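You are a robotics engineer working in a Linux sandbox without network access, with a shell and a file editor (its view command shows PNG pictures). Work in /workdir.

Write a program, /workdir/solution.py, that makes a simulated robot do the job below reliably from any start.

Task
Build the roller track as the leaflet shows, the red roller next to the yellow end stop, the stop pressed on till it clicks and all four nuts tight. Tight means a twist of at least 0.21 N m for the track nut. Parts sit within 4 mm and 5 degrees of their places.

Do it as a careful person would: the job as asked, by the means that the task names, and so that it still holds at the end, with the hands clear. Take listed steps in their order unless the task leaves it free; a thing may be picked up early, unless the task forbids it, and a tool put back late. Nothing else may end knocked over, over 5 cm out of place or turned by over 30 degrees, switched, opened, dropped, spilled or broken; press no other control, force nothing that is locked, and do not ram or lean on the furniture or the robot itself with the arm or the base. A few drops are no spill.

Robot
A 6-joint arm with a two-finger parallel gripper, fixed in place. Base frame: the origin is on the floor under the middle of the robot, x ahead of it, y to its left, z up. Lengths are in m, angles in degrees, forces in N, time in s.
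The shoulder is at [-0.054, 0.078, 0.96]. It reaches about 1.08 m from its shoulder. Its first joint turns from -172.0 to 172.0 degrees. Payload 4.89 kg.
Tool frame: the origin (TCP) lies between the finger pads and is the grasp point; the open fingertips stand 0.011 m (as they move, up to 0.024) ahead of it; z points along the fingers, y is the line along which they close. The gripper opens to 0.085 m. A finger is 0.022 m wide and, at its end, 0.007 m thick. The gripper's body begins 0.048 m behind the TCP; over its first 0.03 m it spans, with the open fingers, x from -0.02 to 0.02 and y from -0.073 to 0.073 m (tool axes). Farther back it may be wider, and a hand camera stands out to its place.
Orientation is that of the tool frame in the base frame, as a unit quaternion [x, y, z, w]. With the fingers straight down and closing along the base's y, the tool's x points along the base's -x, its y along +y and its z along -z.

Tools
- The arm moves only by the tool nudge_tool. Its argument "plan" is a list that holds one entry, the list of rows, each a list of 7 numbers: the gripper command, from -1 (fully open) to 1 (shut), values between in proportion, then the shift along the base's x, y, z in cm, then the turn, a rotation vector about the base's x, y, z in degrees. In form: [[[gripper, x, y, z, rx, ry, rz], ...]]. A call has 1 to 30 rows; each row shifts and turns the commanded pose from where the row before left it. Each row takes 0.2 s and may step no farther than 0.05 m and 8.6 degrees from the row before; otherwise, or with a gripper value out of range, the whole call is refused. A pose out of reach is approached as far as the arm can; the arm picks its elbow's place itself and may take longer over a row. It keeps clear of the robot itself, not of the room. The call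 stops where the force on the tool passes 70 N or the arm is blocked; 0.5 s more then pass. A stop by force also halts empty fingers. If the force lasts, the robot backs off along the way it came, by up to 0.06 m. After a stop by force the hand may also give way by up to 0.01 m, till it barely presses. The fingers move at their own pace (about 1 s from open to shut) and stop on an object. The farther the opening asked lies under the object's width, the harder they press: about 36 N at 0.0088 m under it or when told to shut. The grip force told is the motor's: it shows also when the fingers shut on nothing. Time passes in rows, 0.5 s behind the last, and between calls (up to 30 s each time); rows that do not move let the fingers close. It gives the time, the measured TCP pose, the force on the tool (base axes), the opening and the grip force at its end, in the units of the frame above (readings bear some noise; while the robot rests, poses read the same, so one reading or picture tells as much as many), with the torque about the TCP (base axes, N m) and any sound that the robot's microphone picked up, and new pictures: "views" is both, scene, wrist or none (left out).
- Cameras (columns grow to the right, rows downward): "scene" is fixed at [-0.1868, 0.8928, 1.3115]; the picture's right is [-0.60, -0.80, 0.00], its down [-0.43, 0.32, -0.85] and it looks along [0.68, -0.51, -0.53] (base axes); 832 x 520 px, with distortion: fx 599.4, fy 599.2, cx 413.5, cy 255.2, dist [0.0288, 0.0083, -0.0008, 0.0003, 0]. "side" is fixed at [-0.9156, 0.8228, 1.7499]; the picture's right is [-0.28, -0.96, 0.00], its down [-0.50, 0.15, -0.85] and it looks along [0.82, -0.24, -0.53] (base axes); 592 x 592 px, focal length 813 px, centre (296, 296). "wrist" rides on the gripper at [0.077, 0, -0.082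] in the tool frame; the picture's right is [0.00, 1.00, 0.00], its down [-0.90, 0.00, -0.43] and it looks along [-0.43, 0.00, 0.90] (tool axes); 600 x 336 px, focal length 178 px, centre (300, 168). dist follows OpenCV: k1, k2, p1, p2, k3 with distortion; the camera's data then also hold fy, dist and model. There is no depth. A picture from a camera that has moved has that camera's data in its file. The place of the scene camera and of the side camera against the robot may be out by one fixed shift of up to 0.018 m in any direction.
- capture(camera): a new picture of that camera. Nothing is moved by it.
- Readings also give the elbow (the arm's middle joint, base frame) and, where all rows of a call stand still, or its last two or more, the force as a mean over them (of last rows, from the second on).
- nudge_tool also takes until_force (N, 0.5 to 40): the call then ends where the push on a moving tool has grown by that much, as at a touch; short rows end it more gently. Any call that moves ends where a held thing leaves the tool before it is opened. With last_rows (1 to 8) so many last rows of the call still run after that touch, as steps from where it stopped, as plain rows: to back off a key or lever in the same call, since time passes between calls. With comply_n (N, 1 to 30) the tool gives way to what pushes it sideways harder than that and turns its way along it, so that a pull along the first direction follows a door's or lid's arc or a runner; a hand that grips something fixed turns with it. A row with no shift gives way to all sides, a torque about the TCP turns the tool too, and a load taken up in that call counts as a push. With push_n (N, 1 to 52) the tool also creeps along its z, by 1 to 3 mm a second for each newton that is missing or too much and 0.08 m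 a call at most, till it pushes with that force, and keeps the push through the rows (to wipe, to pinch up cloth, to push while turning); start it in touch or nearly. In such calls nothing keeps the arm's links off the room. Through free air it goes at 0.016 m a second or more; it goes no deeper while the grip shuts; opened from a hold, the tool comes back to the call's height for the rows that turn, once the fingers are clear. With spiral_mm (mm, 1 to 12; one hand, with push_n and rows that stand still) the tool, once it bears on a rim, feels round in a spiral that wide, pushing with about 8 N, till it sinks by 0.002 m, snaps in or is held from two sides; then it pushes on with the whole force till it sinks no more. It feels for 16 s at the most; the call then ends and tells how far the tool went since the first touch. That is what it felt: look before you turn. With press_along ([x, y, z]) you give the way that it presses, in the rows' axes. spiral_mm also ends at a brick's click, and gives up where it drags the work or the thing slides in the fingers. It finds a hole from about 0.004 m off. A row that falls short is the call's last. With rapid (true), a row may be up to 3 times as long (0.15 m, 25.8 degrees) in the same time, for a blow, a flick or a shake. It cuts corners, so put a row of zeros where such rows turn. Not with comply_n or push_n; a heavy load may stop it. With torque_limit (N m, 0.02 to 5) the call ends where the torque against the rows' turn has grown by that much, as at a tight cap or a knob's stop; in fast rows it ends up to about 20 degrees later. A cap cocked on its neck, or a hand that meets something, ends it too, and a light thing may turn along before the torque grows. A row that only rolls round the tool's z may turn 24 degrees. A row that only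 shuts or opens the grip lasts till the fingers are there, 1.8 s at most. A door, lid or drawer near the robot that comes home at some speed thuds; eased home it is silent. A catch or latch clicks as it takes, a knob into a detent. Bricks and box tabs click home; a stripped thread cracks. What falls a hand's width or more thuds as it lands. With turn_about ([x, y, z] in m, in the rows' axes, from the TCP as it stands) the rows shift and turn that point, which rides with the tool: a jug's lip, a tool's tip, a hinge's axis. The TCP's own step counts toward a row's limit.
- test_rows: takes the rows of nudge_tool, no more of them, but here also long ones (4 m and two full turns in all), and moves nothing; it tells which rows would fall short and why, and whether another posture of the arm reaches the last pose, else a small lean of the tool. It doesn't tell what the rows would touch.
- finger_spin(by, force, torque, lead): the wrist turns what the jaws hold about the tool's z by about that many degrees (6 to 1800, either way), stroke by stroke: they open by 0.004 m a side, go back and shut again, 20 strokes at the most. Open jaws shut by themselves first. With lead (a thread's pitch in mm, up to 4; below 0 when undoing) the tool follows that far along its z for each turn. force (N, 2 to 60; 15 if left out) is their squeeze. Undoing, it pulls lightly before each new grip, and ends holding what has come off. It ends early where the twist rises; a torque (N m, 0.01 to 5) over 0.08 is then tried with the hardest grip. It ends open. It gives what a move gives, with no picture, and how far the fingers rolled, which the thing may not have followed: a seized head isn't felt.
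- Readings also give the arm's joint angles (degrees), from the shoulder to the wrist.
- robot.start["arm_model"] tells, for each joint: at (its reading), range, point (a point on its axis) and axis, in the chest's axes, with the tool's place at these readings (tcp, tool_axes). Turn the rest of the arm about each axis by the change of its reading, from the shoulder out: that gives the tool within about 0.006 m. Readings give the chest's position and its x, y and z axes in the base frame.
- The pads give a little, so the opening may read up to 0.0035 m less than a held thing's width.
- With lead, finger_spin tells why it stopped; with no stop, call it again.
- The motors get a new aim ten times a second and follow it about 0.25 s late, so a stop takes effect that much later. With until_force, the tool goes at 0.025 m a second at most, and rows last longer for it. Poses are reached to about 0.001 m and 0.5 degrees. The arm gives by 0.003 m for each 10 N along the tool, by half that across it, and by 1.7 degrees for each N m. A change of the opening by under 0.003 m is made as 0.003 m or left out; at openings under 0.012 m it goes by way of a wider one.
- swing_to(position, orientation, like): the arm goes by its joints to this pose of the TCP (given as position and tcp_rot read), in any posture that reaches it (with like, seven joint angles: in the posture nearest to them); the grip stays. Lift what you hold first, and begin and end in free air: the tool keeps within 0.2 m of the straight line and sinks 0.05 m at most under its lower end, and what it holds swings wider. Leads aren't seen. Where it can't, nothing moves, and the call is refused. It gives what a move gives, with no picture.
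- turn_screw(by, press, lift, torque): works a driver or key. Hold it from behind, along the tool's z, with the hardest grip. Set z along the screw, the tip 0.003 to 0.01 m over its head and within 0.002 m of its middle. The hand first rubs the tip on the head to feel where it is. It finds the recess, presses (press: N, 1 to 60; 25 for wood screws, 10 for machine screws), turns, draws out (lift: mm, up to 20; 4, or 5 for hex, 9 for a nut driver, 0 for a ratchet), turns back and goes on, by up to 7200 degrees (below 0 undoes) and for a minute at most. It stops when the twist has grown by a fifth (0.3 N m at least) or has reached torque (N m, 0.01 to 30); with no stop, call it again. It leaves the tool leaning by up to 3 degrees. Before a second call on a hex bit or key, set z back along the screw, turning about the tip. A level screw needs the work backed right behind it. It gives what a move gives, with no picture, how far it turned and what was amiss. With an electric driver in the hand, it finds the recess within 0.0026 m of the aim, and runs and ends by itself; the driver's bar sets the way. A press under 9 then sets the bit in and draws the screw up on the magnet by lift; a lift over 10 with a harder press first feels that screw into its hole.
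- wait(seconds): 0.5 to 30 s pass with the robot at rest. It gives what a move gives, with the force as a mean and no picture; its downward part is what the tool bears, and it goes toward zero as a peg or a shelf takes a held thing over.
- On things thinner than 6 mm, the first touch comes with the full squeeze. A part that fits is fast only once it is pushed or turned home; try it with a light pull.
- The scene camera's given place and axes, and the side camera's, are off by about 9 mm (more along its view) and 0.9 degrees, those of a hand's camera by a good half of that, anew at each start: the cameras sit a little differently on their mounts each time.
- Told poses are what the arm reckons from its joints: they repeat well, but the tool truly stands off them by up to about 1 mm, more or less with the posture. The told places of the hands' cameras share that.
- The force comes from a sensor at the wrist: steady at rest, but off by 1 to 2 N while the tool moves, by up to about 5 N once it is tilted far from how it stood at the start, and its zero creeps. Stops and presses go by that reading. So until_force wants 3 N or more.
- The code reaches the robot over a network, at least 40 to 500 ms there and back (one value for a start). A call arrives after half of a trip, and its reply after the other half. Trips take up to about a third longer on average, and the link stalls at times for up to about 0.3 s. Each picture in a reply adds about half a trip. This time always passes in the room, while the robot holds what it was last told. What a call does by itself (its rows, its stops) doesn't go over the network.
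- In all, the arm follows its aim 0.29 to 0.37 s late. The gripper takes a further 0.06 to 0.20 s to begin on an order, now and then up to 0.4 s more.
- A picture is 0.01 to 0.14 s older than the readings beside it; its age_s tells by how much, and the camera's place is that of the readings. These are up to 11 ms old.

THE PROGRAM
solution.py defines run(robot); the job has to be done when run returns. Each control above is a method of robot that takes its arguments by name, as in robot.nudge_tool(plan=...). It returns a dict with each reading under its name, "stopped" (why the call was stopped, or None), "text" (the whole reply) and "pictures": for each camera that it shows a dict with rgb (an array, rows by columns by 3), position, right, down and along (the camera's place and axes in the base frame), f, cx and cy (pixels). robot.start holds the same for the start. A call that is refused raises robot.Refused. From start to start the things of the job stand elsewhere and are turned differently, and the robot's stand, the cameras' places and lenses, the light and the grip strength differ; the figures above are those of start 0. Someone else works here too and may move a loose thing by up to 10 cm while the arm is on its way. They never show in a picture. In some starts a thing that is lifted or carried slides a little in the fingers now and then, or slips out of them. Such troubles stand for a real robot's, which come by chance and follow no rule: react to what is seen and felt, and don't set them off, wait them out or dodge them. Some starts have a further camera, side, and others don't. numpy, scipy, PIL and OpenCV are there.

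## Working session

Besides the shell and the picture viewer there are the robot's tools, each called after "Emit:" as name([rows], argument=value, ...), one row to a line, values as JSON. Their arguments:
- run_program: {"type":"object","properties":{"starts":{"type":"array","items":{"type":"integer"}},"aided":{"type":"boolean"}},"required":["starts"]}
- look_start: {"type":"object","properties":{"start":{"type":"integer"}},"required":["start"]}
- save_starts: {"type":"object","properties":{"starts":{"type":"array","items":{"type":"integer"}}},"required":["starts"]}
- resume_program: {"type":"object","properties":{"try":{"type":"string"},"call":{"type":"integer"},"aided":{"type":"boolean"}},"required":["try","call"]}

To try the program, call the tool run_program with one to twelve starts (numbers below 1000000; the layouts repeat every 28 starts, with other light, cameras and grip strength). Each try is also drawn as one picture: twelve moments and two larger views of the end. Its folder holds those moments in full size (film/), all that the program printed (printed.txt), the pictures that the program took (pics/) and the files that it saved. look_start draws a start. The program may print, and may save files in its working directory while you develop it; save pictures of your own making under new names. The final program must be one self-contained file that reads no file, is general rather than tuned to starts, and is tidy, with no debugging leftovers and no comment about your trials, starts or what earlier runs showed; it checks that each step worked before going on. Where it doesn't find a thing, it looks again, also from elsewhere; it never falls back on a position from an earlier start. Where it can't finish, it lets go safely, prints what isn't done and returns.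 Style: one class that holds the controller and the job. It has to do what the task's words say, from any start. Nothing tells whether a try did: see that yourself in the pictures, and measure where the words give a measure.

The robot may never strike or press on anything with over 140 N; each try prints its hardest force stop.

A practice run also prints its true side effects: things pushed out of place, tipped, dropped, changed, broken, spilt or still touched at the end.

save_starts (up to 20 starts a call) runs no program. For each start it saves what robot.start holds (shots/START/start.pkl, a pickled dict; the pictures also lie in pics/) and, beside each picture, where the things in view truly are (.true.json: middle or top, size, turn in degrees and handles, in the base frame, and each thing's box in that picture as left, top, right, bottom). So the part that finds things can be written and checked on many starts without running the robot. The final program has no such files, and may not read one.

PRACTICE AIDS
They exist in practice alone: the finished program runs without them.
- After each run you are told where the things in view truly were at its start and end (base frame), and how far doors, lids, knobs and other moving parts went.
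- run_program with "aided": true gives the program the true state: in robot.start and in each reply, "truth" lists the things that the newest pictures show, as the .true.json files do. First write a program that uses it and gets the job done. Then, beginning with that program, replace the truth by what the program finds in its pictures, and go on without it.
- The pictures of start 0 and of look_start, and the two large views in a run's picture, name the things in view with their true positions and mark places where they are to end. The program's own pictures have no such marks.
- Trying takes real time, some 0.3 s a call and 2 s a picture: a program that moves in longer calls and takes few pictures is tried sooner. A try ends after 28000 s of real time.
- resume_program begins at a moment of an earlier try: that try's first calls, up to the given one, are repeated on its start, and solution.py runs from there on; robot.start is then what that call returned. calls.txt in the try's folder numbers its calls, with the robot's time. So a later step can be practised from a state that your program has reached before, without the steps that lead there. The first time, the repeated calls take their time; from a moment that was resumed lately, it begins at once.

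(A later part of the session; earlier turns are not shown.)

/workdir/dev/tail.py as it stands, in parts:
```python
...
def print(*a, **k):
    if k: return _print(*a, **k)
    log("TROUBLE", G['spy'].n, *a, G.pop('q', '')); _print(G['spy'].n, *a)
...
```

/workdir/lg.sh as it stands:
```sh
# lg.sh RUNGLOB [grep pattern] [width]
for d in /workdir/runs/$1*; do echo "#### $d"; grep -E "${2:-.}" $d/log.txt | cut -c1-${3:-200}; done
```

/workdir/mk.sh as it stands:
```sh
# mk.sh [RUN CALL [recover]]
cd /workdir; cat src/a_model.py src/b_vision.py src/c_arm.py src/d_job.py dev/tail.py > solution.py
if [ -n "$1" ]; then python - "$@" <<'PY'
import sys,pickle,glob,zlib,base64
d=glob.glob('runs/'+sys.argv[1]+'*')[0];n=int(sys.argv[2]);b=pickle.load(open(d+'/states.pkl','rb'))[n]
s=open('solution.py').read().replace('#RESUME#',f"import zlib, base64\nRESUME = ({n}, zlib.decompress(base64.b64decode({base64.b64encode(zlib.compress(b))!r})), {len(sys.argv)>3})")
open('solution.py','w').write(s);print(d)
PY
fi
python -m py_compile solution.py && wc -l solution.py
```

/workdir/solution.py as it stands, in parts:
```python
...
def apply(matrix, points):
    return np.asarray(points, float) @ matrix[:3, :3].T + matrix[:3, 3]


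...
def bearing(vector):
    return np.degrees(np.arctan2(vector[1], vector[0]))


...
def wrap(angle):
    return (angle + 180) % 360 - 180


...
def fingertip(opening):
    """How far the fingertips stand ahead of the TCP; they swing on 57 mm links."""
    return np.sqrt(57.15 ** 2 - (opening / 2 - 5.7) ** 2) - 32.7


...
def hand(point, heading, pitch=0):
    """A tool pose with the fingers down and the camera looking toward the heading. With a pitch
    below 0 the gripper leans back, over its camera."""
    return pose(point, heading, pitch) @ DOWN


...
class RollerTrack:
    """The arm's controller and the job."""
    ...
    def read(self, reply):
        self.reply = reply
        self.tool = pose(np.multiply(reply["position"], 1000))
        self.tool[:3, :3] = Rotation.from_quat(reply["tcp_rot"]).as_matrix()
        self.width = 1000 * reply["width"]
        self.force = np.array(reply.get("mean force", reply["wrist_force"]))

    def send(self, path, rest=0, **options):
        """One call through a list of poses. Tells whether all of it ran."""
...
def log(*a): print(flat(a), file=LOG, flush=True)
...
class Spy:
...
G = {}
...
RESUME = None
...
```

Emit:
run_program(starts=[100,101,102,103,104,105,106,107])

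```text
start 100: the program ran to its end; ended at 1184 s after 448 calls; force stops 0; side effects: track nut1 is still touched; picture: runs/017_start100/film.png
truly, at the start (base frame, m): track bed middle [0.644, 0.496, 0.769], turned -47.0 degrees; side rail middle [0.734, 0.311, 0.755], turned 46.0 degrees; keeper bar middle [0.884, 0.248, 0.755], turned 46.0 degrees; side rail middle [0.766, 0.24, 0.755], turned 43.0 degrees; keeper bar middle [0.924, 0.209, 0.755], turned 46.0 degrees; track roller middle [0.414, 0.719, 0.76], turned -76.0 degrees; track roller middle [0.425, 0.677, 0.76], turned -76.0 degrees; track roller middle [0.435, 0.635, 0.76], turned -76.0 degrees; track roller middle [0.383, 0.844, 0.76], turned -76.0 degrees; track roller middle [0.393, 0.802, 0.76], turned -76.0 degrees; brake roller middle [0.404, 0.76, 0.76], turned -76.0 degrees; track nut middle [0.35, 0.486, 0.748], turned -65.0 degrees; track nut middle [0.421, 0.484, 0.748], turned -127.0 degrees; track nut middle [0.476, 0.413, 0.748], turned -151.0 degrees; track nut middle [0.468, 0.335, 0.748], turned -129.0 degrees; end stop middle [0.559, 0.352, 0.749], turned 51.0 degrees
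truly, at the end (base frame, m): track bed middle [0.643, 0.495, 0.769], turned -47.0 degrees; side rail middle [0.579, 0.435, 0.763], turned -47.0 degrees; keeper bar middle [0.707, 0.555, 0.781], turned -47.0 degrees; side rail middle [0.706, 0.556, 0.763], turned -47.0 degrees; keeper bar middle [0.579, 0.435, 0.781], turned -47.0 degrees; track roller middle [0.629, 0.511, 0.772], turned -47.0 degrees; track roller middle [0.569, 0.574, 0.772], turned -47.0 degrees; track roller middle [0.598, 0.543, 0.772], turned -47.0 degrees; track roller middle [0.687, 0.448, 0.772], turned -47.0 degrees; track roller middle [0.657, 0.481, 0.772], turned -47.0 degrees; brake roller middle [0.716, 0.417, 0.772], turned -47.0 degrees; track nut middle [0.35, 0.486, 0.748], turned -65.0 degrees; track nut middle [0.486, 0.533, 0.792], turned -41.0 degrees; track nut middle [0.476, 0.413, 0.748], turned -151.0 degrees; track nut middle [0.468, 0.335, 0.748], turned -129.0 degrees; end stop middle [0.559, 0.352, 0.749], turned 51.0 degrees
309 Fitting a nut: the nut did not get tight.
356 Fitting a nut: the nut did not get tight.
401 Fitting a nut: the nut did not get tight.
448 Fitting a nut: the nut did not get tight.
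FAILED RuntimeError: a nut is not in place

start 101: the program ran to its end; ended at 1145 s after 515 calls; force stops 0; side effects: track nut0 is still touched; picture: runs/017_start101/film.png
truly, at the start (base frame, m): track bed middle [0.931, -0.092, 0.769], turned -82.0 degrees; side rail middle [0.873, -0.314, 0.755], turned -3.0 degrees; keeper bar middle [0.906, -0.474, 0.755], turned -12.0 degrees; side rail middle [0.858, -0.362, 0.755], turned -1.0 degrees; keeper bar middle [0.894, -0.529, 0.755], turned -12.0 degrees; track roller middle [0.818, 0.25, 0.76], turned -61.0 degrees; track roller middle [0.839, 0.213, 0.76], turned -61.0 degrees; track roller middle [0.86, 0.175, 0.76], turned -61.0 degrees; track roller middle [0.755, 0.363, 0.76], turned -61.0 degrees; track roller middle [0.776, 0.325, 0.76], turned -61.0 degrees; brake roller middle [0.797, 0.288, 0.76], turned -61.0 degrees; track nut middle [0.726, 0.069, 0.748], turned -96.0 degrees; track nut middle [0.752, 0.013, 0.748], turned -80.0 degrees; track nut middle [0.739, -0.058, 0.748], turned 13.0 degrees; track nut middle [0.707, -0.128, 0.748], turned -81.0 degrees; end stop middle [0.7, -0.237, 0.749], turned 150.0 degrees
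truly, at the end (base frame, m): track bed middle [0.83, -0.105, 0.769], turned -82.0 degrees; side rail middle [0.742, -0.116, 0.763], turned -82.0 degrees; keeper bar middle [0.916, -0.093, 0.781], turned -82.0 degrees; side rail middle [0.916, -0.092, 0.763], turned -82.0 degrees; keeper bar middle [0.742, -0.116, 0.781], turned -82.0 degrees; track roller middle [0.815, 0.003, 0.772], turned -82.0 degrees; track roller middle [0.821, -0.039, 0.772], turned -82.0 degrees; track roller middle [0.826, -0.082, 0.772], turned -82.0 degrees; track roller middle [0.838, -0.167, 0.772], turned -82.0 degrees; track roller middle [0.832, -0.125, 0.772], turned -82.0 degrees; brake roller middle [0.844, -0.21, 0.772], turned -82.0 degrees; track nut middle [0.724, 0.018, 0.792], turned 33.0 degrees; track nut middle [0.682, 0.207, 0.748], turned -58.0 degrees; track nut middle [0.712, 0.162, 0.748], turned 50.0 degrees; track nut middle [0.678, 0.117, 0.748], turned -48.0 degrees; end stop middle [0.701, 0.443, 0.749], turned -145.0 degrees
374 Fitting a nut: the nut did not get tight.
421 Fitting a nut: the nut did not get tight.
468 Fitting a nut: the nut did not get tight.
515 Fitting a nut: the nut did not get tight.
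FAILED RuntimeError: a nut is not in place

start 102: the program ran to its end; ended at 1287 s after 540 calls; force stops 0; side effects: track nut1 is still touched; picture: runs/017_start102/film.png
truly, at the start (base frame, m): track bed middle [0.909, -0.083, 0.769], turned -88.0 degrees; side rail middle [0.894, -0.276, 0.755], turned -1.0 degrees; keeper bar middle [0.899, -0.432, 0.755], turned 2.0 degrees; side rail middle [0.913, -0.343, 0.755], turned 3.0 degrees; keeper bar middle [0.901, -0.488, 0.755], turned 2.0 degrees; track roller middle [0.909, 0.25, 0.76], turned -82.0 degrees; track roller middle [0.915, 0.207, 0.76], turned -82.0 degrees; track roller middle [0.921, 0.165, 0.76], turned -82.0 degrees; track roller middle [0.891, 0.378, 0.76], turned -82.0 degrees; track roller middle [0.897, 0.335, 0.76], turned -82.0 degrees; brake roller middle [0.903, 0.293, 0.76], turned -82.0 degrees; track nut middle [0.745, 0.016, 0.748], turned -67.0 degrees; track nut middle [0.691, 0.112, 0.748], turned -119.0 degrees; track nut middle [0.73, -0.099, 0.748], turned 84.0 degrees; track nut middle [0.746, -0.043, 0.748], turned 21.0 degrees; end stop middle [0.691, -0.265, 0.749], turned -8.0 degrees
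truly, at the end (base frame, m): track bed middle [0.85, -0.061, 0.769], turned -89.0 degrees; side rail middle [0.761, -0.063, 0.763], turned -89.0 degrees; keeper bar middle [0.937, -0.058, 0.781], turned -88.0 degrees; side rail middle [0.937, -0.058, 0.763], turned -88.0 degrees; keeper bar middle [0.761, -0.063, 0.781], turned -89.0 degrees; track roller middle [0.846, 0.047, 0.772], turned -89.0 degrees; track roller middle [0.85, -0.124, 0.772], turned -89.0 degrees; track roller middle [0.85, -0.081, 0.772], turned -89.0 degrees; track roller middle [0.848, -0.04, 0.772], turned -89.0 degrees; track roller middle [0.847, 0.005, 0.772], turned -89.0 degrees; brake roller middle [0.851, -0.168, 0.772], turned -89.0 degrees; track nut middle [0.699, 0.174, 0.748], turned -44.0 degrees; track nut middle [0.758, 0.073, 0.792], turned -45.0 degrees; track nut middle [0.672, -0.171, 0.748], turned 96.0 degrees; track nut middle [0.762, 0.184, 0.748], turned 31.0 degrees; end stop middle [0.691, -0.265, 0.749], turned -8.0 degrees
59 Fitting a rail: the fingers did not shut on the nut.
73 Fitting a rail: it slipped out of the fingers.
397 Fitting a nut: the nut did not get tight.
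448 Fitting a nut: the nut did not get tight.
493 Fitting a nut: the nut did not get tight.
540 Fitting a nut: the nut did not get tight.
FAILED RuntimeError: a nut is not in place

start 103: the program ran to its end; ended at 1171 s after 489 calls; force stops 0; side effects: track nut0 is still touched; picture: runs/017_start103/film.png
truly, at the start (base frame, m): track bed middle [0.751, 0.403, 0.769], turned -47.0 degrees; side rail middle [0.833, 0.17, 0.755], turned 44.0 degrees; keeper bar middle [1.019, 0.144, 0.755], turned 58.0 degrees; side rail middle [0.884, 0.157, 0.755], turned 43.0 degrees; keeper bar middle [1.066, 0.115, 0.755], turned 58.0 degrees; track roller middle [0.535, 0.626, 0.76], turned -57.0 degrees; track roller middle [0.558, 0.59, 0.76], turned -57.0 degrees; track roller middle [0.582, 0.553, 0.76], turned -57.0 degrees; track roller middle [0.465, 0.734, 0.76], turned -57.0 degrees; track roller middle [0.489, 0.698, 0.76], turned -57.0 degrees; brake roller middle [0.512, 0.662, 0.76], turned -57.0 degrees; track nut middle [0.512, 0.432, 0.748], turned -49.0 degrees; track nut middle [0.535, 0.318, 0.748], turned 69.0 degrees; track nut middle [0.593, 0.23, 0.748], turned -42.0 degrees; track nut middle [0.672, 0.274, 0.748], turned -72.0 degrees; end stop middle [0.694, 0.163, 0.749], turned 128.0 degrees
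truly, at the end (base frame, m): track bed middle [0.735, 0.388, 0.769], turned -47.0 degrees; side rail middle [0.67, 0.328, 0.763], turned -47.0 degrees; keeper bar middle [0.799, 0.448, 0.781], turned -47.0 degrees; side rail middle [0.799, 0.449, 0.763], turned -47.0 degrees; keeper bar middle [0.672, 0.328, 0.781], turned -47.0 degrees; track roller middle [0.72, 0.404, 0.772], turned -47.0 degrees; track roller middle [0.69, 0.436, 0.772], turned -47.0 degrees; track roller middle [0.661, 0.467, 0.772], turned -47.0 degrees; track roller middle [0.778, 0.342, 0.772], turned -47.0 degrees; track roller middle [0.748, 0.373, 0.772], turned -47.0 degrees; brake roller middle [0.807, 0.31, 0.772], turned -47.0 degrees; track nut middle [0.578, 0.428, 0.792], turned 38.0 degrees; track nut middle [0.535, 0.318, 0.748], turned 69.0 degrees; track nut middle [0.593, 0.23, 0.748], turned -42.0 degrees; track nut middle [0.488, 0.357, 0.748], turned -45.0 degrees; end stop middle [0.694, 0.163, 0.749], turned 128.0 degrees
348 Fitting a nut: the nut did not get tight.
395 Fitting a nut: the nut did not get tight.
442 Fitting a nut: the nut did not get tight.
489 Fitting a nut: the nut did not get tight.
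FAILED RuntimeError: a nut is not in place

start 104: the program ran to its end; ended at 611 s after 327 calls; force stops 0; side effects: none; picture: runs/017_start104/film.png
truly, at the start (base frame, m): track bed middle [0.923, -0.216, 0.769], turned 92.0 degrees; side rail middle [0.849, -0.41, 0.755], turned -3.0 degrees; keeper bar middle [0.871, -0.543, 0.755], turned -8.0 degrees; side rail middle [0.825, -0.468, 0.755], turned 2.0 degrees; keeper bar middle [0.863, -0.599, 0.755], turned -8.0 degrees; track roller middle [0.901, 0.137, 0.76], turned -124.0 degrees; track roller middle [0.877, 0.101, 0.76], turned -124.0 degrees; track roller middle [0.853, 0.065, 0.76], turned -124.0 degrees; track roller middle [0.972, 0.245, 0.76], turned -124.0 degrees; track roller middle [0.948, 0.209, 0.76], turned -124.0 degrees; brake roller middle [0.925, 0.173, 0.76], turned -124.0 degrees; track nut middle [0.754, -0.061, 0.748], turned -68.0 degrees; track nut middle [0.695, 0.03, 0.748], turned -171.0 degrees; track nut middle [0.717, -0.11, 0.748], turned -176.0 degrees; track nut middle [0.717, -0.213, 0.748], turned -15.0 degrees; end stop middle [0.773, -0.29, 0.771], turned 2.0 degrees
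truly, at the end (base frame, m): track bed middle [0.798, -0.22, 0.769], turned 92.0 degrees; side rail middle [0.71, -0.223, 0.763], turned -88.0 degrees; keeper bar middle [0.887, -0.217, 0.781], turned -88.0 degrees; side rail middle [0.887, -0.217, 0.763], turned -88.0 degrees; keeper bar middle [0.792, -0.429, 0.777], turned -45.0 degrees; track roller middle [0.8, -0.284, 0.772], turned -88.0 degrees; track roller middle [0.799, -0.242, 0.772], turned -88.0 degrees; track roller middle [0.802, -0.328, 0.772], turned -88.0 degrees; track roller middle [0.794, -0.155, 0.772], turned -88.0 degrees; track roller middle [0.796, -0.198, 0.772], turned -88.0 degrees; brake roller middle [0.794, -0.113, 0.772], turned -88.0 degrees; track nut middle [0.781, 0.204, 0.748], turned -44.0 degrees; track nut middle [0.695, 0.03, 0.748], turned -171.0 degrees; track nut middle [0.751, 0.155, 0.748], turned -136.0 degrees; track nut middle [0.753, 0.019, 0.748], turned 15.0 degrees; end stop middle [0.703, 0.138, 0.771], turned 12.0 degrees
296 Fitting a bar: it slipped out of the fingers.
314 Fitting a bar: it slipped out of the fingers.
321 Fitting a bar: the gripper can't get at the bar.
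327 Fitting a bar: the gripper can't get at the bar.
FAILED RuntimeError: a bar is not in place

start 105: the program ran to its end; ended at 804 s after 384 calls; force stops 0; side effects: none; picture: runs/017_start105/film.png
truly, at the start (base frame, m): track bed middle [0.899, -0.136, 0.769], turned -86.0 degrees; side rail middle [0.85, -0.363, 0.755], turned 1.0 degrees; keeper bar middle [0.864, -0.488, 0.755], turned -11.0 degrees; side rail middle [0.87, -0.411, 0.755], turned -3.0 degrees; keeper bar middle [0.854, -0.543, 0.755], turned -11.0 degrees; track roller middle [0.954, 0.182, 0.76], turned -83.0 degrees; track roller middle [0.96, 0.14, 0.76], turned -83.0 degrees; track roller middle [0.965, 0.097, 0.76], turned -83.0 degrees; track roller middle [0.938, 0.31, 0.76], turned -83.0 degrees; track roller middle [0.943, 0.268, 0.76], turned -83.0 degrees; brake roller middle [0.949, 0.225, 0.76], turned -83.0 degrees; track nut middle [0.784, 0.098, 0.748], turned 15.0 degrees; track nut middle [0.713, 0.08, 0.748], turned -100.0 degrees; track nut middle [0.717, -0.034, 0.748], turned -62.0 degrees; track nut middle [0.687, -0.173, 0.748], turned -165.0 degrees; end stop middle [0.685, -0.282, 0.749], turned 107.0 degrees
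truly, at the end (base frame, m): track bed middle [0.825, -0.14, 0.769], turned -86.0 degrees; side rail middle [0.912, -0.133, 0.763], turned -86.0 degrees; keeper bar middle [0.912, -0.134, 0.781], turned -86.0 degrees; side rail middle [0.737, -0.146, 0.763], turned -86.0 degrees; keeper bar middle [0.839, -0.447, 0.75], turned -24.0 degrees; track roller middle [0.821, -0.119, 0.772], turned -86.0 degrees; track roller middle [0.819, -0.075, 0.772], turned -86.0 degrees; track roller middle [0.817, -0.032, 0.772], turned -86.0 degrees; track roller middle [0.829, -0.203, 0.772], turned -86.0 degrees; track roller middle [0.825, -0.16, 0.772], turned -86.0 degrees; brake roller middle [0.832, -0.247, 0.772], turned -86.0 degrees; track nut middle [0.784, 0.098, 0.748], turned 15.0 degrees; track nut middle [0.713, 0.08, 0.748], turned -100.0 degrees; track nut middle [0.799, 0.155, 0.748], turned -44.0 degrees; track nut middle [0.687, -0.173, 0.748], turned -165.0 degrees; end stop middle [0.711, 0.165, 0.749], turned 14.0 degrees
19 Fitting a rail: it slipped out of the fingers.
28 Fitting a rail: the rail is not where it was seen.
208 Fitting a roller: something is in the way to the roller.
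234 Fitting a roller: no loose roller is in sight.
241 Fitting a roller: no loose roller is in sight.
247 Fitting a roller: no loose roller is in sight.
347 Fitting a bar: it slipped out of the fingers.
360 Fitting a bar: the fingers did not shut on the bar.
372 Fitting a bar: the fingers did not shut on the bar.
384 Fitting a bar: the fingers did not shut on the bar.
FAILED RuntimeError: a bar is not in place

start 106: the program ran to its end; ended at 731 s after 321 calls; force stops 0; side effects: none; picture: runs/017_start106/film.png
truly, at the start (base frame, m): track bed middle [0.635, 0.569, 0.769], turned -46.0 degrees; side rail middle [0.706, 0.369, 0.755], turned 43.0 degrees; keeper bar middle [0.875, 0.365, 0.755], turned 48.0 degrees; side rail middle [0.785, 0.353, 0.755], turned 45.0 degrees; keeper bar middle [0.916, 0.328, 0.755], turned 48.0 degrees; track roller middle [0.338, 0.77, 0.76], turned -45.0 degrees; track roller middle [0.369, 0.74, 0.76], turned -45.0 degrees; track roller middle [0.399, 0.709, 0.76], turned -45.0 degrees; track roller middle [0.248, 0.862, 0.76], turned -45.0 degrees; track roller middle [0.278, 0.831, 0.76], turned -45.0 degrees; brake roller middle [0.308, 0.801, 0.76], turned -45.0 degrees; track nut middle [0.329, 0.567, 0.748], turned 170.0 degrees; track nut middle [0.388, 0.521, 0.748], turned -177.0 degrees; track nut middle [0.513, 0.481, 0.748], turned -37.0 degrees; track nut middle [0.453, 0.438, 0.748], turned -91.0 degrees; end stop middle [0.583, 0.376, 0.749], turned -136.0 degrees
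truly, at the end (base frame, m): track bed middle [0.631, 0.565, 0.769], turned -46.0 degrees; side rail middle [0.566, 0.504, 0.763], turned -46.0 degrees; keeper bar middle [0.694, 0.625, 0.781], turned -46.0 degrees; side rail middle [0.694, 0.626, 0.763], turned -46.0 degrees; keeper bar middle [0.568, 0.504, 0.781], turned -46.0 degrees; track roller middle [0.616, 0.58, 0.772], turned -46.0 degrees; track roller middle [0.585, 0.612, 0.772], turned -46.0 degrees; track roller middle [0.557, 0.644, 0.772], turned -46.0 degrees; track roller middle [0.646, 0.55, 0.772], turned -46.0 degrees; track roller middle [0.674, 0.518, 0.772], turned -46.0 degrees; brake roller middle [0.704, 0.487, 0.772], turned -46.0 degrees; track nut middle [0.329, 0.567, 0.748], turned 170.0 degrees; track nut middle [0.388, 0.521, 0.748], turned -177.0 degrees; track nut middle [0.474, 0.602, 0.792], turned 94.0 degrees; track nut middle [0.453, 0.438, 0.748], turned -91.0 degrees; end stop middle [0.583, 0.376, 0.749], turned -136.0 degrees
265 Fitting a bar: the bar does not sit right.
FAILED Refused: the rows must be a list of 1 to 30 entries

start 107: the program ran to its end; ended at 1155 s after 492 calls; force stops 0; side effects: track nut2 is still touched; picture: runs/017_start107/film.png
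truly, at the start (base frame, m): track bed middle [0.653, 0.569, 0.769], turned -44.0 degrees; side rail middle [0.749, 0.4, 0.755], turned 44.0 degrees; keeper bar middle [0.847, 0.27, 0.755], turned 52.0 degrees; side rail middle [0.857, 0.42, 0.755], turned 48.0 degrees; keeper bar middle [0.891, 0.235, 0.755], turned 52.0 degrees; track roller middle [0.399, 0.828, 0.76], turned -60.0 degrees; track roller middle [0.42, 0.791, 0.76], turned -60.0 degrees; track roller middle [0.442, 0.754, 0.76], turned -60.0 degrees; track roller middle [0.334, 0.94, 0.76], turned -60.0 degrees; track roller middle [0.356, 0.903, 0.76], turned -60.0 degrees; brake roller middle [0.377, 0.866, 0.76], turned -60.0 degrees; track nut middle [0.352, 0.612, 0.748], turned 153.0 degrees; track nut middle [0.424, 0.534, 0.748], turned -92.0 degrees; track nut middle [0.475, 0.499, 0.748], turned 150.0 degrees; track nut middle [0.484, 0.438, 0.748], turned -129.0 degrees; end stop middle [0.609, 0.374, 0.749], turned 42.0 degrees
truly, at the end (base frame, m): track bed middle [0.635, 0.55, 0.769], turned -42.0 degrees; side rail middle [0.575, 0.484, 0.763], turned -42.0 degrees; keeper bar middle [0.695, 0.614, 0.781], turned -42.0 degrees; side rail middle [0.694, 0.615, 0.763], turned -42.0 degrees; keeper bar middle [0.577, 0.484, 0.781], turned -42.0 degrees; track roller middle [0.555, 0.622, 0.772], turned -42.0 degrees; track roller middle [0.619, 0.564, 0.772], turned -42.0 degrees; track roller middle [0.586, 0.593, 0.772], turned -42.0 degrees; track roller middle [0.682, 0.507, 0.772], turned -42.0 degrees; track roller middle [0.651, 0.535, 0.772], turned -42.0 degrees; brake roller middle [0.714, 0.477, 0.772], turned -42.0 degrees; track nut middle [0.352, 0.612, 0.748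], turned 153.0 degrees; track nut middle [0.424, 0.534, 0.748], turned -92.0 degrees; track nut middle [0.476, 0.576, 0.792], turned -124.0 degrees; track nut middle [0.484, 0.438, 0.748], turned -129.0 degrees; end stop middle [0.7, 0.224, 0.749], turned 20.0 degrees
351 Fitting a nut: the nut did not get tight.
398 Fitting a nut: the nut did not get tight.
445 Fitting a nut: the nut did not get tight.
492 Fitting a nut: the nut did not get tight.
FAILED RuntimeError: a nut is not in place
```

```bash
cd /workdir; sh lg.sh 017_start100 "^2[5-9][0-9] |^3[0-1][0-9] |TROUBLE|!!" 200 | head -30; sed -n '266,312p' runs/017_start100/calls.txt | awk '{printf "%s:%s ",$1,$2}'; tail -12 runs/017_start106/log.txt | cut -c1-200
```

```text
#### /workdir/runs/017_start100
250 touch -0.2
252 settle  [644.4 497.1 740.1 -47.3]
253 touch 0.0
256 offset_from 0.7 tr.92 tr.92 of.76 of.76
256 confirm bar 564.7
263 take nut 27.6 33.6 39.6 [0.4 -0.1 -20.8 -0.0 -0.1 0.0] si.72 ch.61 ch.62
268 settle [-135.8 -87.9 69.8 -147.0 -0.1 0.0] [644.2 496.5 740.3 -47.3] ch.64 ch.64 tr.73 tr.74 ch.64 ch.64 tr.66 tr.67
269 lower True [-135.8 -88.4 58.2 -147.0 -0.1 0.0] [-0.7 -0.3 -0.3]
TROUBLE 309 Fitting a nut: the nut did not get tight. 
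314 survey nut [-1 -239 8 0] nut [-52 -180 8 0] nut [-192 -223 8 0] stop [48 -160 10 8] tr.60 tr.61 su.66 su.82 su.66 su.94 su.75 su1.00 su.65 su.60 su.67 su.92 su.84 su.84
316 offset_from 0.3 tr.67 tr.66 of.64 of.62
TROUBLE 356 Fitting a nut: the nut did not get tight. 
TROUBLE 401 Fitting a nut: the nut did not get tight. 
TROUBLE 448 Fitting a nut: the nut did not get tight. 
266:586.6 267:588.8 268:590.7 269:592.7 270:594.1 271:598.6 272:601.9 273:605.1 274:608.3 275:611.5 276:614.8 277:618.0 278:621.3 279:624.6 280:627.8 281:631.0 282:634.4 283:638.0 284:641.3 285:644.5 286:647.7 287:652.5 288:655.2 289:662.1 290:664.7 291:668.0 292:671.2 293:675.1 294:678.4 295:682.3 296:685.7 297:689.1 298:692.3 299:695.8 300:699.1 301:702.3 302:705.6 303:708.8 304:712.1 305:713.5 306:715.5 307:722.4 308:725.0 309:728.9 310:731.1 311:732.6 312:737.0     self.read(self.robot.nudge_tool(plan=[rows], **options))
              ~~~~~~~~~~~~~~~~~~~~~^^^^^^^^^^^^^^^^^^^^^^^^
  File "solution.py", line 1363, in call
    s.n += 1; s.last = r = getattr(s.r, name)(**k)
                           ~~~~~~~~~~~~~~~~~~^^^^^
           ~~~~~~~~~~~~^^
Refused: the rows must be a list of 1 to 30 entries
 {'spy': <<run_path>.Spy object at 0x7ff8ad5bd7f0>, 'j': <<run_path>.RollerTrack object at 0x7ff89a958ec0>}
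```

```bash
cd /workdir && grep -h " take nut" runs/017*/log.txt | awk '{print $5}' | tr '\n' ' '; cat > dev/x1.py <<'E'

def run(robot):
    G['spy'] = spy = Spy(robot)
    G['j'] = j = RollerTrack.__new__(RollerTrack); vars(j).update(pickle.loads(RESUME[1])); j.robot = spy; j.read(robot.start); spy.n = 269
    j.aim = j.tool; j.opening = 0
    self = j
    def say(*a): log(spy.n, j.reply['time'], *a, 'w', round(j.width,1), j.reply['grasp_force'], 'Tz', j.reply['ft_torque'][2], 'head', round(wrap(bearing(-j.tool[:3,0])-outward),1), (j.reply['stopped'] or '')[:30], [l for l in j.reply['text'].split('\n') if l.startswith('heard')])
    tips = apply(self.tool, fingertip(self.width) * Z)
    outward, width = self.outward(tips), self.width
    def at(turn): return hand(tips + fingertip(width) * Z, outward + turn)
    def now(): return wrap(bearing(-self.aim[:3, 0]) - outward)
    def turn_to(end, step, **k):
        a = now(); n = int(abs(end - a) / step) + 1
        ok = self.send([self.aim] + [at(t) for t in np.linspace(a, end, n + 1)[1:]], **k)
        if not ok: self.aim = self.tool
        return ok
    def stroke(span, step, opening, lim):
        self.opening = 38
        tips[2] = max(tips[2] - 2, self.bed[2, 3] + 47)
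        turn_to(span / 2, 25, rapid=True)
        self.opening = opening
        ok = turn_to(-span / 2, step + .01, rapid=step > 8, torque_limit=lim); say('stroke', span, step, opening, lim, ok)
        return ok
    def spin(tq):
        self.opening = 38
        turn_to(0, 25, rapid=True)
        j.read(spy.finger_spin(by=120, torque=tq, lead=1)); say('spin', tq, j.reply['text'].split('\n')[-3:]); self.aim = self.tool
    try:
        for i in range(12):
            if not stroke(240, 24, 0, 0.2): break
        for span, step, lim in ((80, 8, .25), (80, 8, .3), (80, 8, .35), (80, 4, .3), (80, 4, .35), (80, 8, .4), (120, 16, .4), (120, 16, .5), (240, 24, .5), (240, 24, .7), (240, 24, 2), (80, 8, .3), (240, 24, .3)):
            stroke(span, step, 0, lim)
        stroke(240, 24, 25, .1)
        for tq in (.25, .35, .5): spin(tq)
    except Exception:
        log(traceback.format_exc())
E
sh mk.sh 017_start100 256 && cat dev/x1.py >> solution.py
```

```text
33.6 38.5 37.9 38.8 37.7 43.0 42.9 42.8 43.0 43.7 44.1 51.2 51.0 50.6 34.4 40.7 42.1 runs/017_start100
1431 solution.py
```

Emit:
resume_program(try="runs/017_start100", call=269)

```text
start 100: the program ran to its end; ended at 769 s after 54 calls; force stops 0; side effects: none; picture: runs/018_start100/film.png
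truly, at the start (base frame, m): track bed middle [0.644, 0.496, 0.769], turned -47.0 degrees; side rail middle [0.734, 0.311, 0.755], turned 46.0 degrees; keeper bar middle [0.884, 0.248, 0.755], turned 46.0 degrees; side rail middle [0.766, 0.24, 0.755], turned 43.0 degrees; keeper bar middle [0.924, 0.209, 0.755], turned 46.0 degrees; track roller middle [0.414, 0.719, 0.76], turned -76.0 degrees; track roller middle [0.425, 0.677, 0.76], turned -76.0 degrees; track roller middle [0.435, 0.635, 0.76], turned -76.0 degrees; track roller middle [0.383, 0.844, 0.76], turned -76.0 degrees; track roller middle [0.393, 0.802, 0.76], turned -76.0 degrees; brake roller middle [0.404, 0.76, 0.76], turned -76.0 degrees; track nut middle [0.35, 0.486, 0.748], turned -65.0 degrees; track nut middle [0.421, 0.484, 0.748], turned -127.0 degrees; track nut middle [0.476, 0.413, 0.748], turned -151.0 degrees; track nut middle [0.468, 0.335, 0.748], turned -129.0 degrees; end stop middle [0.559, 0.352, 0.749], turned 51.0 degrees
truly, at the end (base frame, m): track bed middle [0.644, 0.496, 0.769], turned -47.0 degrees; side rail middle [0.579, 0.437, 0.763], turned -47.0 degrees; keeper bar middle [0.709, 0.556, 0.781], turned -47.0 degrees; side rail middle [0.708, 0.556, 0.763], turned -47.0 degrees; keeper bar middle [0.58, 0.437, 0.781], turned -47.0 degrees; track roller middle [0.63, 0.513, 0.772], turned -47.0 degrees; track roller middle [0.571, 0.577, 0.772], turned -47.0 degrees; track roller middle [0.6, 0.545, 0.772], turned -47.0 degrees; track roller middle [0.688, 0.449, 0.772], turned -47.0 degrees; track roller middle [0.658, 0.482, 0.772], turned -47.0 degrees; brake roller middle [0.716, 0.417, 0.772], turned -47.0 degrees; track nut middle [0.35, 0.486, 0.748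], turned -65.0 degrees; track nut middle [0.487, 0.536, 0.792], turned -28.0 degrees; track nut middle [0.476, 0.413, 0.748], turned -151.0 degrees; track nut middle [0.468, 0.335, 0.748], turned -129.0 degrees; end stop middle [0.559, 0.352, 0.749], turned 51.0 degrees
```

```bash
cd /workdir; cut -c1-230 runs/018_start100/log.txt
```

```text
271 598.1 stroke 240 24 0 0.2 True w 27.2 34.4 Tz 0.04 head -120.3  []
273 605.4 stroke 240 24 0 0.2 True w 27.2 33.6 Tz 0.02 head -120.5  []
275 613.0 stroke 240 24 0 0.2 True w 27.2 33.6 Tz 0.02 head -120.3  []
277 620.2 stroke 240 24 0 0.2 True w 27.2 33.4 Tz 0.03 head -120.1  []
279 627.3 stroke 240 24 0 0.2 True w 27.2 33.9 Tz 0.02 head -120.1  []
281 634.6 stroke 240 24 0 0.2 True w 27.2 33.9 Tz 0.04 head -120.0  []
283 642.0 stroke 240 24 0 0.2 True w 27.2 34.0 Tz 0.04 head -120.3  []
285 649.7 stroke 240 24 0 0.2 True w 27.2 33.8 Tz 0.03 head -120.3  []
287 657.0 stroke 240 24 0 0.2 True w 27.2 33.6 Tz 0.19 head -119.9  []
289 662.5 stroke 240 24 0 0.2 False w 27.2 33.8 Tz -0.2 head 106.2 stopped in row 3: the torque g []
291 666.7 stroke 80 8 0 0.25 False w 27.2 34.0 Tz -0.27 head 44.0 stopped in row 4: the torque g []
293 670.5 stroke 80 8 0 0.3 False w 27.2 33.6 Tz -0.34 head 38.7 stopped in row 3: the torque g []
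295 674.4 stroke 80 8 0 0.35 False w 26.8 33.2 Tz -0.39 head 37.1 stopped in row 3: the torque g []
297 678.3 stroke 80 4 0 0.3 False w 26.8 33.4 Tz -0.38 head 38.4 stopped in row 4: the torque g []
299 681.9 stroke 80 4 0 0.35 False w 26.8 33.8 Tz -0.39 head 38.1 stopped in row 4: the torque g []
301 685.8 stroke 80 8 0 0.4 False w 27.2 33.1 Tz -0.4 head 35.8 stopped in row 4: the torque g []
303 689.4 stroke 120 16 0 0.4 False w 27.2 33.7 Tz -0.08 head 58.1 stopped in row 3: the torque g []
305 693.0 stroke 120 16 0 0.5 False w 27.2 33.7 Tz -0.11 head 55.0 stopped in row 4: the torque g []
307 697.1 stroke 240 24 0 0.5 False w 27.6 32.9 Tz -0.19 head 112.0 stopped in row 4: the torque g []
309 703.6 stroke 240 24 0 0.7 True w 27.6 33.8 Tz 0.23 head -118.1  []
311 710.9 stroke 240 24 0 2 True w 27.6 33.6 Tz 0.21 head -118.3  []
313 715.7 stroke 80 8 0 0.3 False w 28.1 33.9 Tz -0.33 head 40.2 stopped in row 3: the torque g []
315 720.0 stroke 240 24 0 0.3 False w 27.6 33.5 Tz -0.12 head 110.1 stopped in row 4: the torque g []
317 723.7 stroke 240 24 25 0.1 False w 27.2 19.4 Tz -0.28 head 118.4 stopped in row 3: the torque g []
   !! 319 the twist at the wrist rose to the torque asked for []
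319 739.7 spin 0.25 ['fingers rolled: 0.0', 'strokes: 2', 'stopped: the twist at the wrist rose to the torque asked for'] w 41.3 0.0 Tz 0.01 head -3.9 the twist at the wrist rose to []
   !! 321 the twist at the wrist rose to the torque asked for []
321 754.1 spin 0.35 ['fingers rolled: 0.0', 'strokes: 2', 'stopped: the twist at the wrist rose to the torque asked for'] w 41.3 0.1 Tz -0.01 head -6.2 the twist at the wrist rose to []
   !! 323 the twist at the wrist rose to the torque asked for []
323 768.7 spin 0.5 ['fingers rolled: 7.0', 'strokes: 2', 'stopped: the twist at the wrist rose to the torque asked for'] w 41.6 0.1 Tz 0.01 head -8.3 the twist at the wrist rose to []
```

```bash
cd /workdir && sh lg.sh 017_start102 "^([5-8][0-9]) |TROUBLE [5-7][0-9] |!! [5-8]" 260; sh lg.sh 017_start104 "^(2[89][0-9]|3[0-9][0-9]) |TROUBLE|!!" 260
```

```text
#### /workdir/runs/017_start102
53 put_down [-264.1 -199.7 8.0 103.0 -0.0 -0.0] ch.57 ch.47
TROUBLE 59 Fitting a rail: the fingers did not shut on the nut. ['si.70']
64 survey rail [261 -6 16 91] roller [-248 22 20 96] roller [-289 18 19 96] roller [-332 14 20 96] roller [-418 5 19 96] roller [-461 0 20 96] red roller [-375 11 20 96] bar [349 -23 15 90] bar [406 -22 15 90] nut [-264 -200 8 0] nut [-100 -150 8 0] nut [9 -18
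66 offset_from inf tr.97 tr.97 of.04 of.05[ 0.4 -1.5 -23.4  0.  -0. ]
   !! 73 stopped in row 5: the held thing left the tool; the commanded pose is now the measured one []
TROUBLE 73 Fitting a rail: it slipped out of the fingers. ['si.70']
78 survey rail [261 -6 16 91] roller [-289 18 19 96] roller [-332 14 20 96] roller [-418 5 19 96] roller [-461 0 20 96] roller [-248 22 20 96] red roller [-375 11 20 96] bar [349 -23 15 90] bar [405 -23 15 90] nut [-264 -201 8 0] nut [9 -180 8 0] nut [-100 -14
80 offset_from inf tr.93[-0.4 -1.  0.2 0.  0. ] tr.96[-0.4 -1.  0.3 -0.  0. ] of.05 of.05[ 2.7 -5.3 -16.4 -1.  -1.8]
87 take nut 27.2 42.9 39.6 [0.1 -0.0 -20.8 0.0 0.0 0.0] si.71 ch.59 ch.59
#### /workdir/runs/017_start104
282 settle  [798.3 -219.6 741.8 92.1]
283 touch -1.7
285 settle  [798.3 -219.6 741.8 92.1]
286 touch -1.6
289 offset_from 2.0 tr.74 tr.78 of.87[-0.6 -1.5 0.2 -0.2 0. ] of.87[-0.6 -1.5 1. -0.2 0.2]
289 confirm bar 522.1
   !! 296 stopped in row 4: the held thing left the tool; the commanded pose is now the measured one []
TROUBLE 296 Fitting a bar: it slipped out of the fingers. ['si.98']
301 survey bar [380 -78 15 80] nut [-253 -221 8 0] nut [-240 -163 8 0] nut [-425 -129 8 0] nut [-376 -162 8 0] stop [-360 -208 31 -170] tr.56 tr.56 su1.00 su.27 su1.00 su1.00 su.74 su.22 su.35 su.23 su.17 su.11 su.00 su.00 su.98 su.26 su.00
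303 offset_from inf tr.72 tr.71 of.15 of.24[-0.4 0.4 -6. -0.  0.2]
311 take bar 20.0 51.2 32.0 [40.9 0.1 -35.6 -0.2 14.2 -0.0] si.89[-1.6 0.6 0.4 0. -0. ] si.82 ch.69 ch.69
   !! 314 stopped in row 10: the held thing left the tool; the commanded pose is now the measured one []
TROUBLE 314 Fitting a bar: it slipped out of the fingers. 
319 survey bar [-12 -21 16 0] nut [-254 -220 8 0] nut [-377 -161 8 0] nut [-425 -129 8 0] nut [-240 -163 8 0] stop [-360 -208 31 -170] tr.51 tr.51 su1.00 su1.00 su1.00 su1.00 su.73 su.72 su.36 su.41 su.20 su.21 su.00 su.00 su.97 su.27[ 0.2 1.  0. -0.2 0. ] su.
321 offset_from inf tr.66 tr.67 of.20 of.34[-0.4 1. -4.8 -0.2 0.6]
TROUBLE 321 Fitting a bar: the gripper can't get at the bar. 
325 survey bar [-12 -21 16 0] nut [-253 -220 8 0] nut [-425 -129 8 0] nut [-240 -163 8 0] nut [-376 -161 8 0] stop [-361 -209 31 10] tr.54 tr.53[-0.4 -0.1 1.1 -0. -0. ] su.52 su.82 su.00 su1.00 su1.00 su1.00 su1.00 su.74 su.43 su.37 su.72 su.12 su.00 su.00 su.
327 offset_from inf tr.70 tr.64 of.23 of.32[-0.2 0.9 -4.8 -0.2 0.7]
TROUBLE 327 Fitting a bar: the gripper can't get at the bar. 
```

```bash
cd /workdir && sh lg.sh 017_start105 "^([12][0-9]|3[0-9]|19[0-9]|2[0-5][0-9]|3[3-9][0-9]) |TROUBLE|!!" 240; sh lg.sh 017_start106 "^(2[5-7][0-9]) |TROUBLE|!!" 240
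```

```text
#### /workdir/runs/017_start105
12 survey rail [273 -46 16 83] rail [224 -64 16 88] roller [-271 77 20 94] roller [-314 74 20 94] red roller [-357 77 20 93] bar [349 -58 15 76] bar [403 -72 15 76] nut [-226 -172 8 0] nut [-113 -175 8 0] nut [24 -214 8 0] nut [-240 -100 8 
   !! 19 stopped in row 4: the held thing left the tool; the commanded pose is now the measured one []
TROUBLE 19 Fitting a rail: it slipped out of the fingers. ['si1.00']
24 survey rail [226 -64 16 87] rail [273 -46 16 83] roller [-228 80 20 94] roller [-271 77 20 94] roller [-314 74 20 94] bar [403 -72 16 76] bar [349 -58 16 76] nut [-226 -172 8 0] nut [-113 -175 8 0] nut [24 -214 8 0] nut [-240 -100 8 0] s
26 offset_from inf tr.94 tr.94 of.05[-0.5 -1.9 -0.7 -0.1 0. ] of.06[ 2.  -4.3 -24.2  0.2  0.8]
TROUBLE 28 Fitting a rail: the rail is not where it was seen. ['si.37[ 1.2 -4.3 0.1 -0.5 0. ]']
33 survey rail [273 -46 16 83] rail [235 23 16 86] roller [-228 80 20 94] roller [-271 78 20 94] roller [-400 68 20 94] roller [-314 74 20 94] bar [349 -58 15 76] bar [403 -72 16 76] nut [-226 -172 8 0] nut [-240 -100 8 0] nut [-113 -175 8 
35 offset_from inf tr.95 tr.95 of.05[ 0.4 -1.9 -0.4 -0. -0. ] of.05[ 3.2 -5.3 -18.7 -0.  -1.5]
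191 take roller 27.5 34.5 40.0 [-0.5 -0.2 -14.8 -0.0 -0.4 0.0] si.92[ 0.9 1.4 0.2 -0.3 0. ] si.93 ch.76 ch.81[ 0.7 -0.2 1.3 0.  0.4]
198 settle [-21.8 -0.1 56.4 90.1 0.2 0.1] [823.7 -140.7 740.6 -85.8] ch.57 ch.80[ 1. -0.2 0.8 0.  0.7] tr.74 tr.72 ch.83 ch.79 tr.65 tr.66
200 lower True [-21.3 -0.4 32.6 90.1 0.3 0.1] [-1.4 0.1 -0.4] ch.83 ch.79
203 offset_from 0.5 tr.76 tr.81[-0.7 -0.1 1.1 -0. -0. ] of.79 of.73[-1.6 0.3 1.1 0.2 1. ]
203 confirm roller 412.4
TROUBLE 208 Fitting a roller: something is in the way to the roller. ['si.80[ 0.7 1.6 0.2 -0.1 0. ]', 'si.76']
213 survey roller [-402 70 20 94] red roller [-360 72 19 94] bar [349 -58 15 76] bar [403 -72 15 76] nut [-226 -172 8 0] nut [-240 -100 8 0] nut [-296 -81 8 0] nut [24 -215 8 0] stop [-312 -167 9 10] tr.66 tr.66 su.61 su.32 su.33 su.80 su.0
215 offset_from inf tr.52 tr.56 of.04 of.06[-0.  4.2 -3.2 -1.7 -0.6]
222 take roller 27.5 35.0 35.0 [19.8 -0.2 -15.4 0.0 0.3 0.0] si.83 ch.62 ch.59[ 0.8 -0.2 1.1 -0. -1.1]
229 settle [21.3 -0.4 56.1 90.1 -0.0 0.2] [823.3 -139.7 741.2 -85.9] ch.85 ch.78 tr.54 tr.55[-0.2 -0.4 1. -0. -0. ] ch.71 ch.68 tr.40[ 0.  0.1 1. -0.1 -0. ] tr.50[-0.2 -0.1 1.4 -0. -0. ]
231 lower True [21.5 0.2 31.4 90.1 -0.7 0.2] [-2.0 0.2 2.8] ch.54 ch.61[2.9 0. 1.4 0. 0.1]
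234 offset_from 0.5 tr.58 tr.61[ 0.2 0.4 1.2 0. -0. ] of1.00 of.90[-1. -0.2 0.8 0.1 1.2]
234 confirm roller 483.5
TROUBLE 234 Fitting a roller: no loose roller is in sight. 
239 survey red roller [-360 72 19 94] bar [349 -58 16 76] bar [403 -72 15 76] nut [-226 -172 8 0] nut [-296 -81 8 0] nut [-240 -100 8 0] nut [23 -214 8 0] stop [-312 -168 9 11] tr.65 tr.65 su.27 su.51 su.65 su.84 su.00 su.75 su.78 su1.00 su
241 offset_from inf tr.57 tr.59 of.04 of.05[-2.4 -4. 17. -1. -1.3]
TROUBLE 241 Fitting a roller: no loose roller is in sight. 
245 survey red roller [-360 72 19 94] bar [349 -58 15 76] bar [403 -72 15 76] nut [-226 -172 8 0] nut [-240 -100 8 0] nut [-296 -81 8 0] nut [23 -215 8 0] stop [-312 -168 9 11] tr.65 tr.65 su.31 su.61 su.64 su.73 su.00 su.74 su.72 su1.00 su
247 offset_from inf tr.54 tr.57 of.02 of.09[ -1.8  3.2 -29.1  0.2  1.6]
TROUBLE 247 Fitting a roller: no loose roller is in sight. 
251 survey roller [-445 69 20 94] red roller [-358 75 19 94] bar [349 -58 15 76] bar [404 -72 15 76] nut [-226 -172 8 0] nut [-296 -81 8 0] nut [24 -214 8 0] nut [-240 -100 8 0] stop [-312 -168 9 10] tr.66 tr.66 su.37 su.59 su.63 su.74 su.0
253 offset_from inf tr.51 tr.53 of.05 of.04[-2.5 -4.5 15.2 -1. -2.9]
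330 settle  [822.3 -140.5 739.9 -85.9]
331 touch -0.2
333 settle  [822.3 -140.5 739.9 -85.9]
334 touch -0.4
337 offset_from 2.4 tr.80 tr.59[-0.3 1.3 1.3 -0.  0. ] of.63[-0.2 1.1 0.7 0.1 -0. ] of.71[-0.2 1.2 1.6 0.1 -0.1]
337 confirm bar 694.6
344 take bar 20.0 35.0 32.0 [43.1 -0.3 -28.3 0.1 6.9 0.0] si.81 ch.70 ch.70
   !! 347 stopped in row 5: the held thing left the tool; the commanded pose is now the measured one []
TROUBLE 347 Fitting a bar: it slipped out of the fingers. 
352 survey bar [309 -80 15 63] nut [-226 -172 8 0] nut [-240 -100 8 0] nut [-296 -81 8 0] nut [24 -214 8 0] stop [-312 -168 9 11] tr.61[ 0.3 1.4 0.2 0.2 -0. ] tr.61[ 0.3 1.3 0.4 0.2 -0. ] su1.00 su1.00 su.61 su1.00 su.72 su.67 su.87 su.67 s
354 offset_from inf tr.72 tr.73 of.19 of.24[ 1.7 1.9 -5.2 -0.5 1.3]
TROUBLE 360 Fitting a bar: the fingers did not shut on the bar. ['si.76[ 0.5 1.  0.5 -0.6 -0.1]', 'si.76']
365 survey bar [308 -79 16 63] nut [-226 -172 8 0] nut [-296 -81 8 0] nut [-240 -100 8 0] nut [24 -214 8 0] stop [-312 -168 9 10] tr.51 tr.54 su.46 su.29 su1.00 su1.00 su.86 su1.00 su.62 su.72 su.67 su.67 su.69 su.34 su.41 su.35 su.72 su.98
367 offset_from inf tr.73 tr.76 of.16 of.18[ 3.  1.9 -5.6 -0.9 1.5]
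TROUBLE 372 Fitting a bar: the fingers did not shut on the bar. ['si.76']
377 survey bar [308 -79 16 63] nut [-227 -172 8 0] nut [-240 -100 8 0] nut [-296 -81 8 0] nut [23 -215 8 0] stop [-312 -168 9 10] tr.56 tr.59 su.47 su.29 su1.00 su1.00 su1.00 su1.00 su.59 su.72 su.64 su.67 su.62 su.32 su.37 su.40 su.72 su.9
379 offset_from inf tr.74 tr.74 of.19 of.16[ 1.8 1.7 -7. -1.5 1.2]
TROUBLE 384 Fitting a bar: the fingers did not shut on the bar. ['si.76']
#### /workdir/runs/017_start106
253 lower True [0.4 -88.4 42.0 0.0 -0.3 -0.2] [-0.5 -0.2 -0.2] ch.79 ch.79 ch.69 ch.69 ch.69 ch.70
258 settle  [631.3 566.0 739.7 -46.5]
259 touch -0.5
261 settle  [631.3 566.0 739.7 -46.5]
262 touch -0.7
265 offset_from 5.2 tr.74 tr.74 of.68 of.77[-0.2 0.3 2. -0.1 -1.2]
TROUBLE 265 Fitting a bar: the bar does not sit right. 
269 survey bar [-11 106 15 0] nut [-20 -150 8 0] nut [-32 -222 8 0] nut [-137 -212 8 0] nut [-210 -224 8 0] stop [104 -171 9 0] tr.36[ 0.2 1.1 -0.1 -0.3 0. ] tr.35 su.62 su.68 su.62 su.85 su1.00 su1.00 su.88 su.70 su.61 su.66 su.37 su.00 su
271 offset_from 0.7 tr.61[ 0.2 -1.  0.3 -0. -0. ] tr.60[ 0.2 -1.2 0.4 -0. -0. ] of.58 of.58
277 settle  [630.2 564.8 740.1 -46.5]
278 touch -0.8
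   !! 299 stopped in row 3: it sank and bears again, or is held from two sides; the commanded pose is now the measured one []
```

```bash
cd /workdir && ls runs/017_start104/pics | tail -12 | tr '\n' ' '; python - <<'E'
import cv2,glob,numpy as np
def P(r,n): 
    f=sorted(glob.glob(f'runs/{r}/pics/*wrist.png')); k=min(f,key=lambda x:abs(int(x.split('/')[-1].split('_')[0])-n)); print(k); return cv2.imread(k)
ims=[P('017_start104',318),P('017_start104',319),P('017_start105',351),P('017_start105',352),P('017_start105',237),P('017_start105',10)]
cv2.imwrite('v/a.png',np.vstack([np.hstack(ims[i:i+2]) for i in (0,2,4)]))
E
```

```text
364_wrist.json 364_wrist.png 367_wrist.json 367_wrist.png 369_wrist.json 369_wrist.png 370_wrist.json 370_wrist.png 371_wrist.json 371_wrist.png 373_wrist.json 373_wrist.png runs/017_start104/pics/318_wrist.png
runs/017_start104/pics/318_wrist.png
runs/017_start105/pics/349_wrist.png
runs/017_start105/pics/354_wrist.png
runs/017_start105/pics/236_wrist.png
runs/017_start105/pics/010_wrist.png
```

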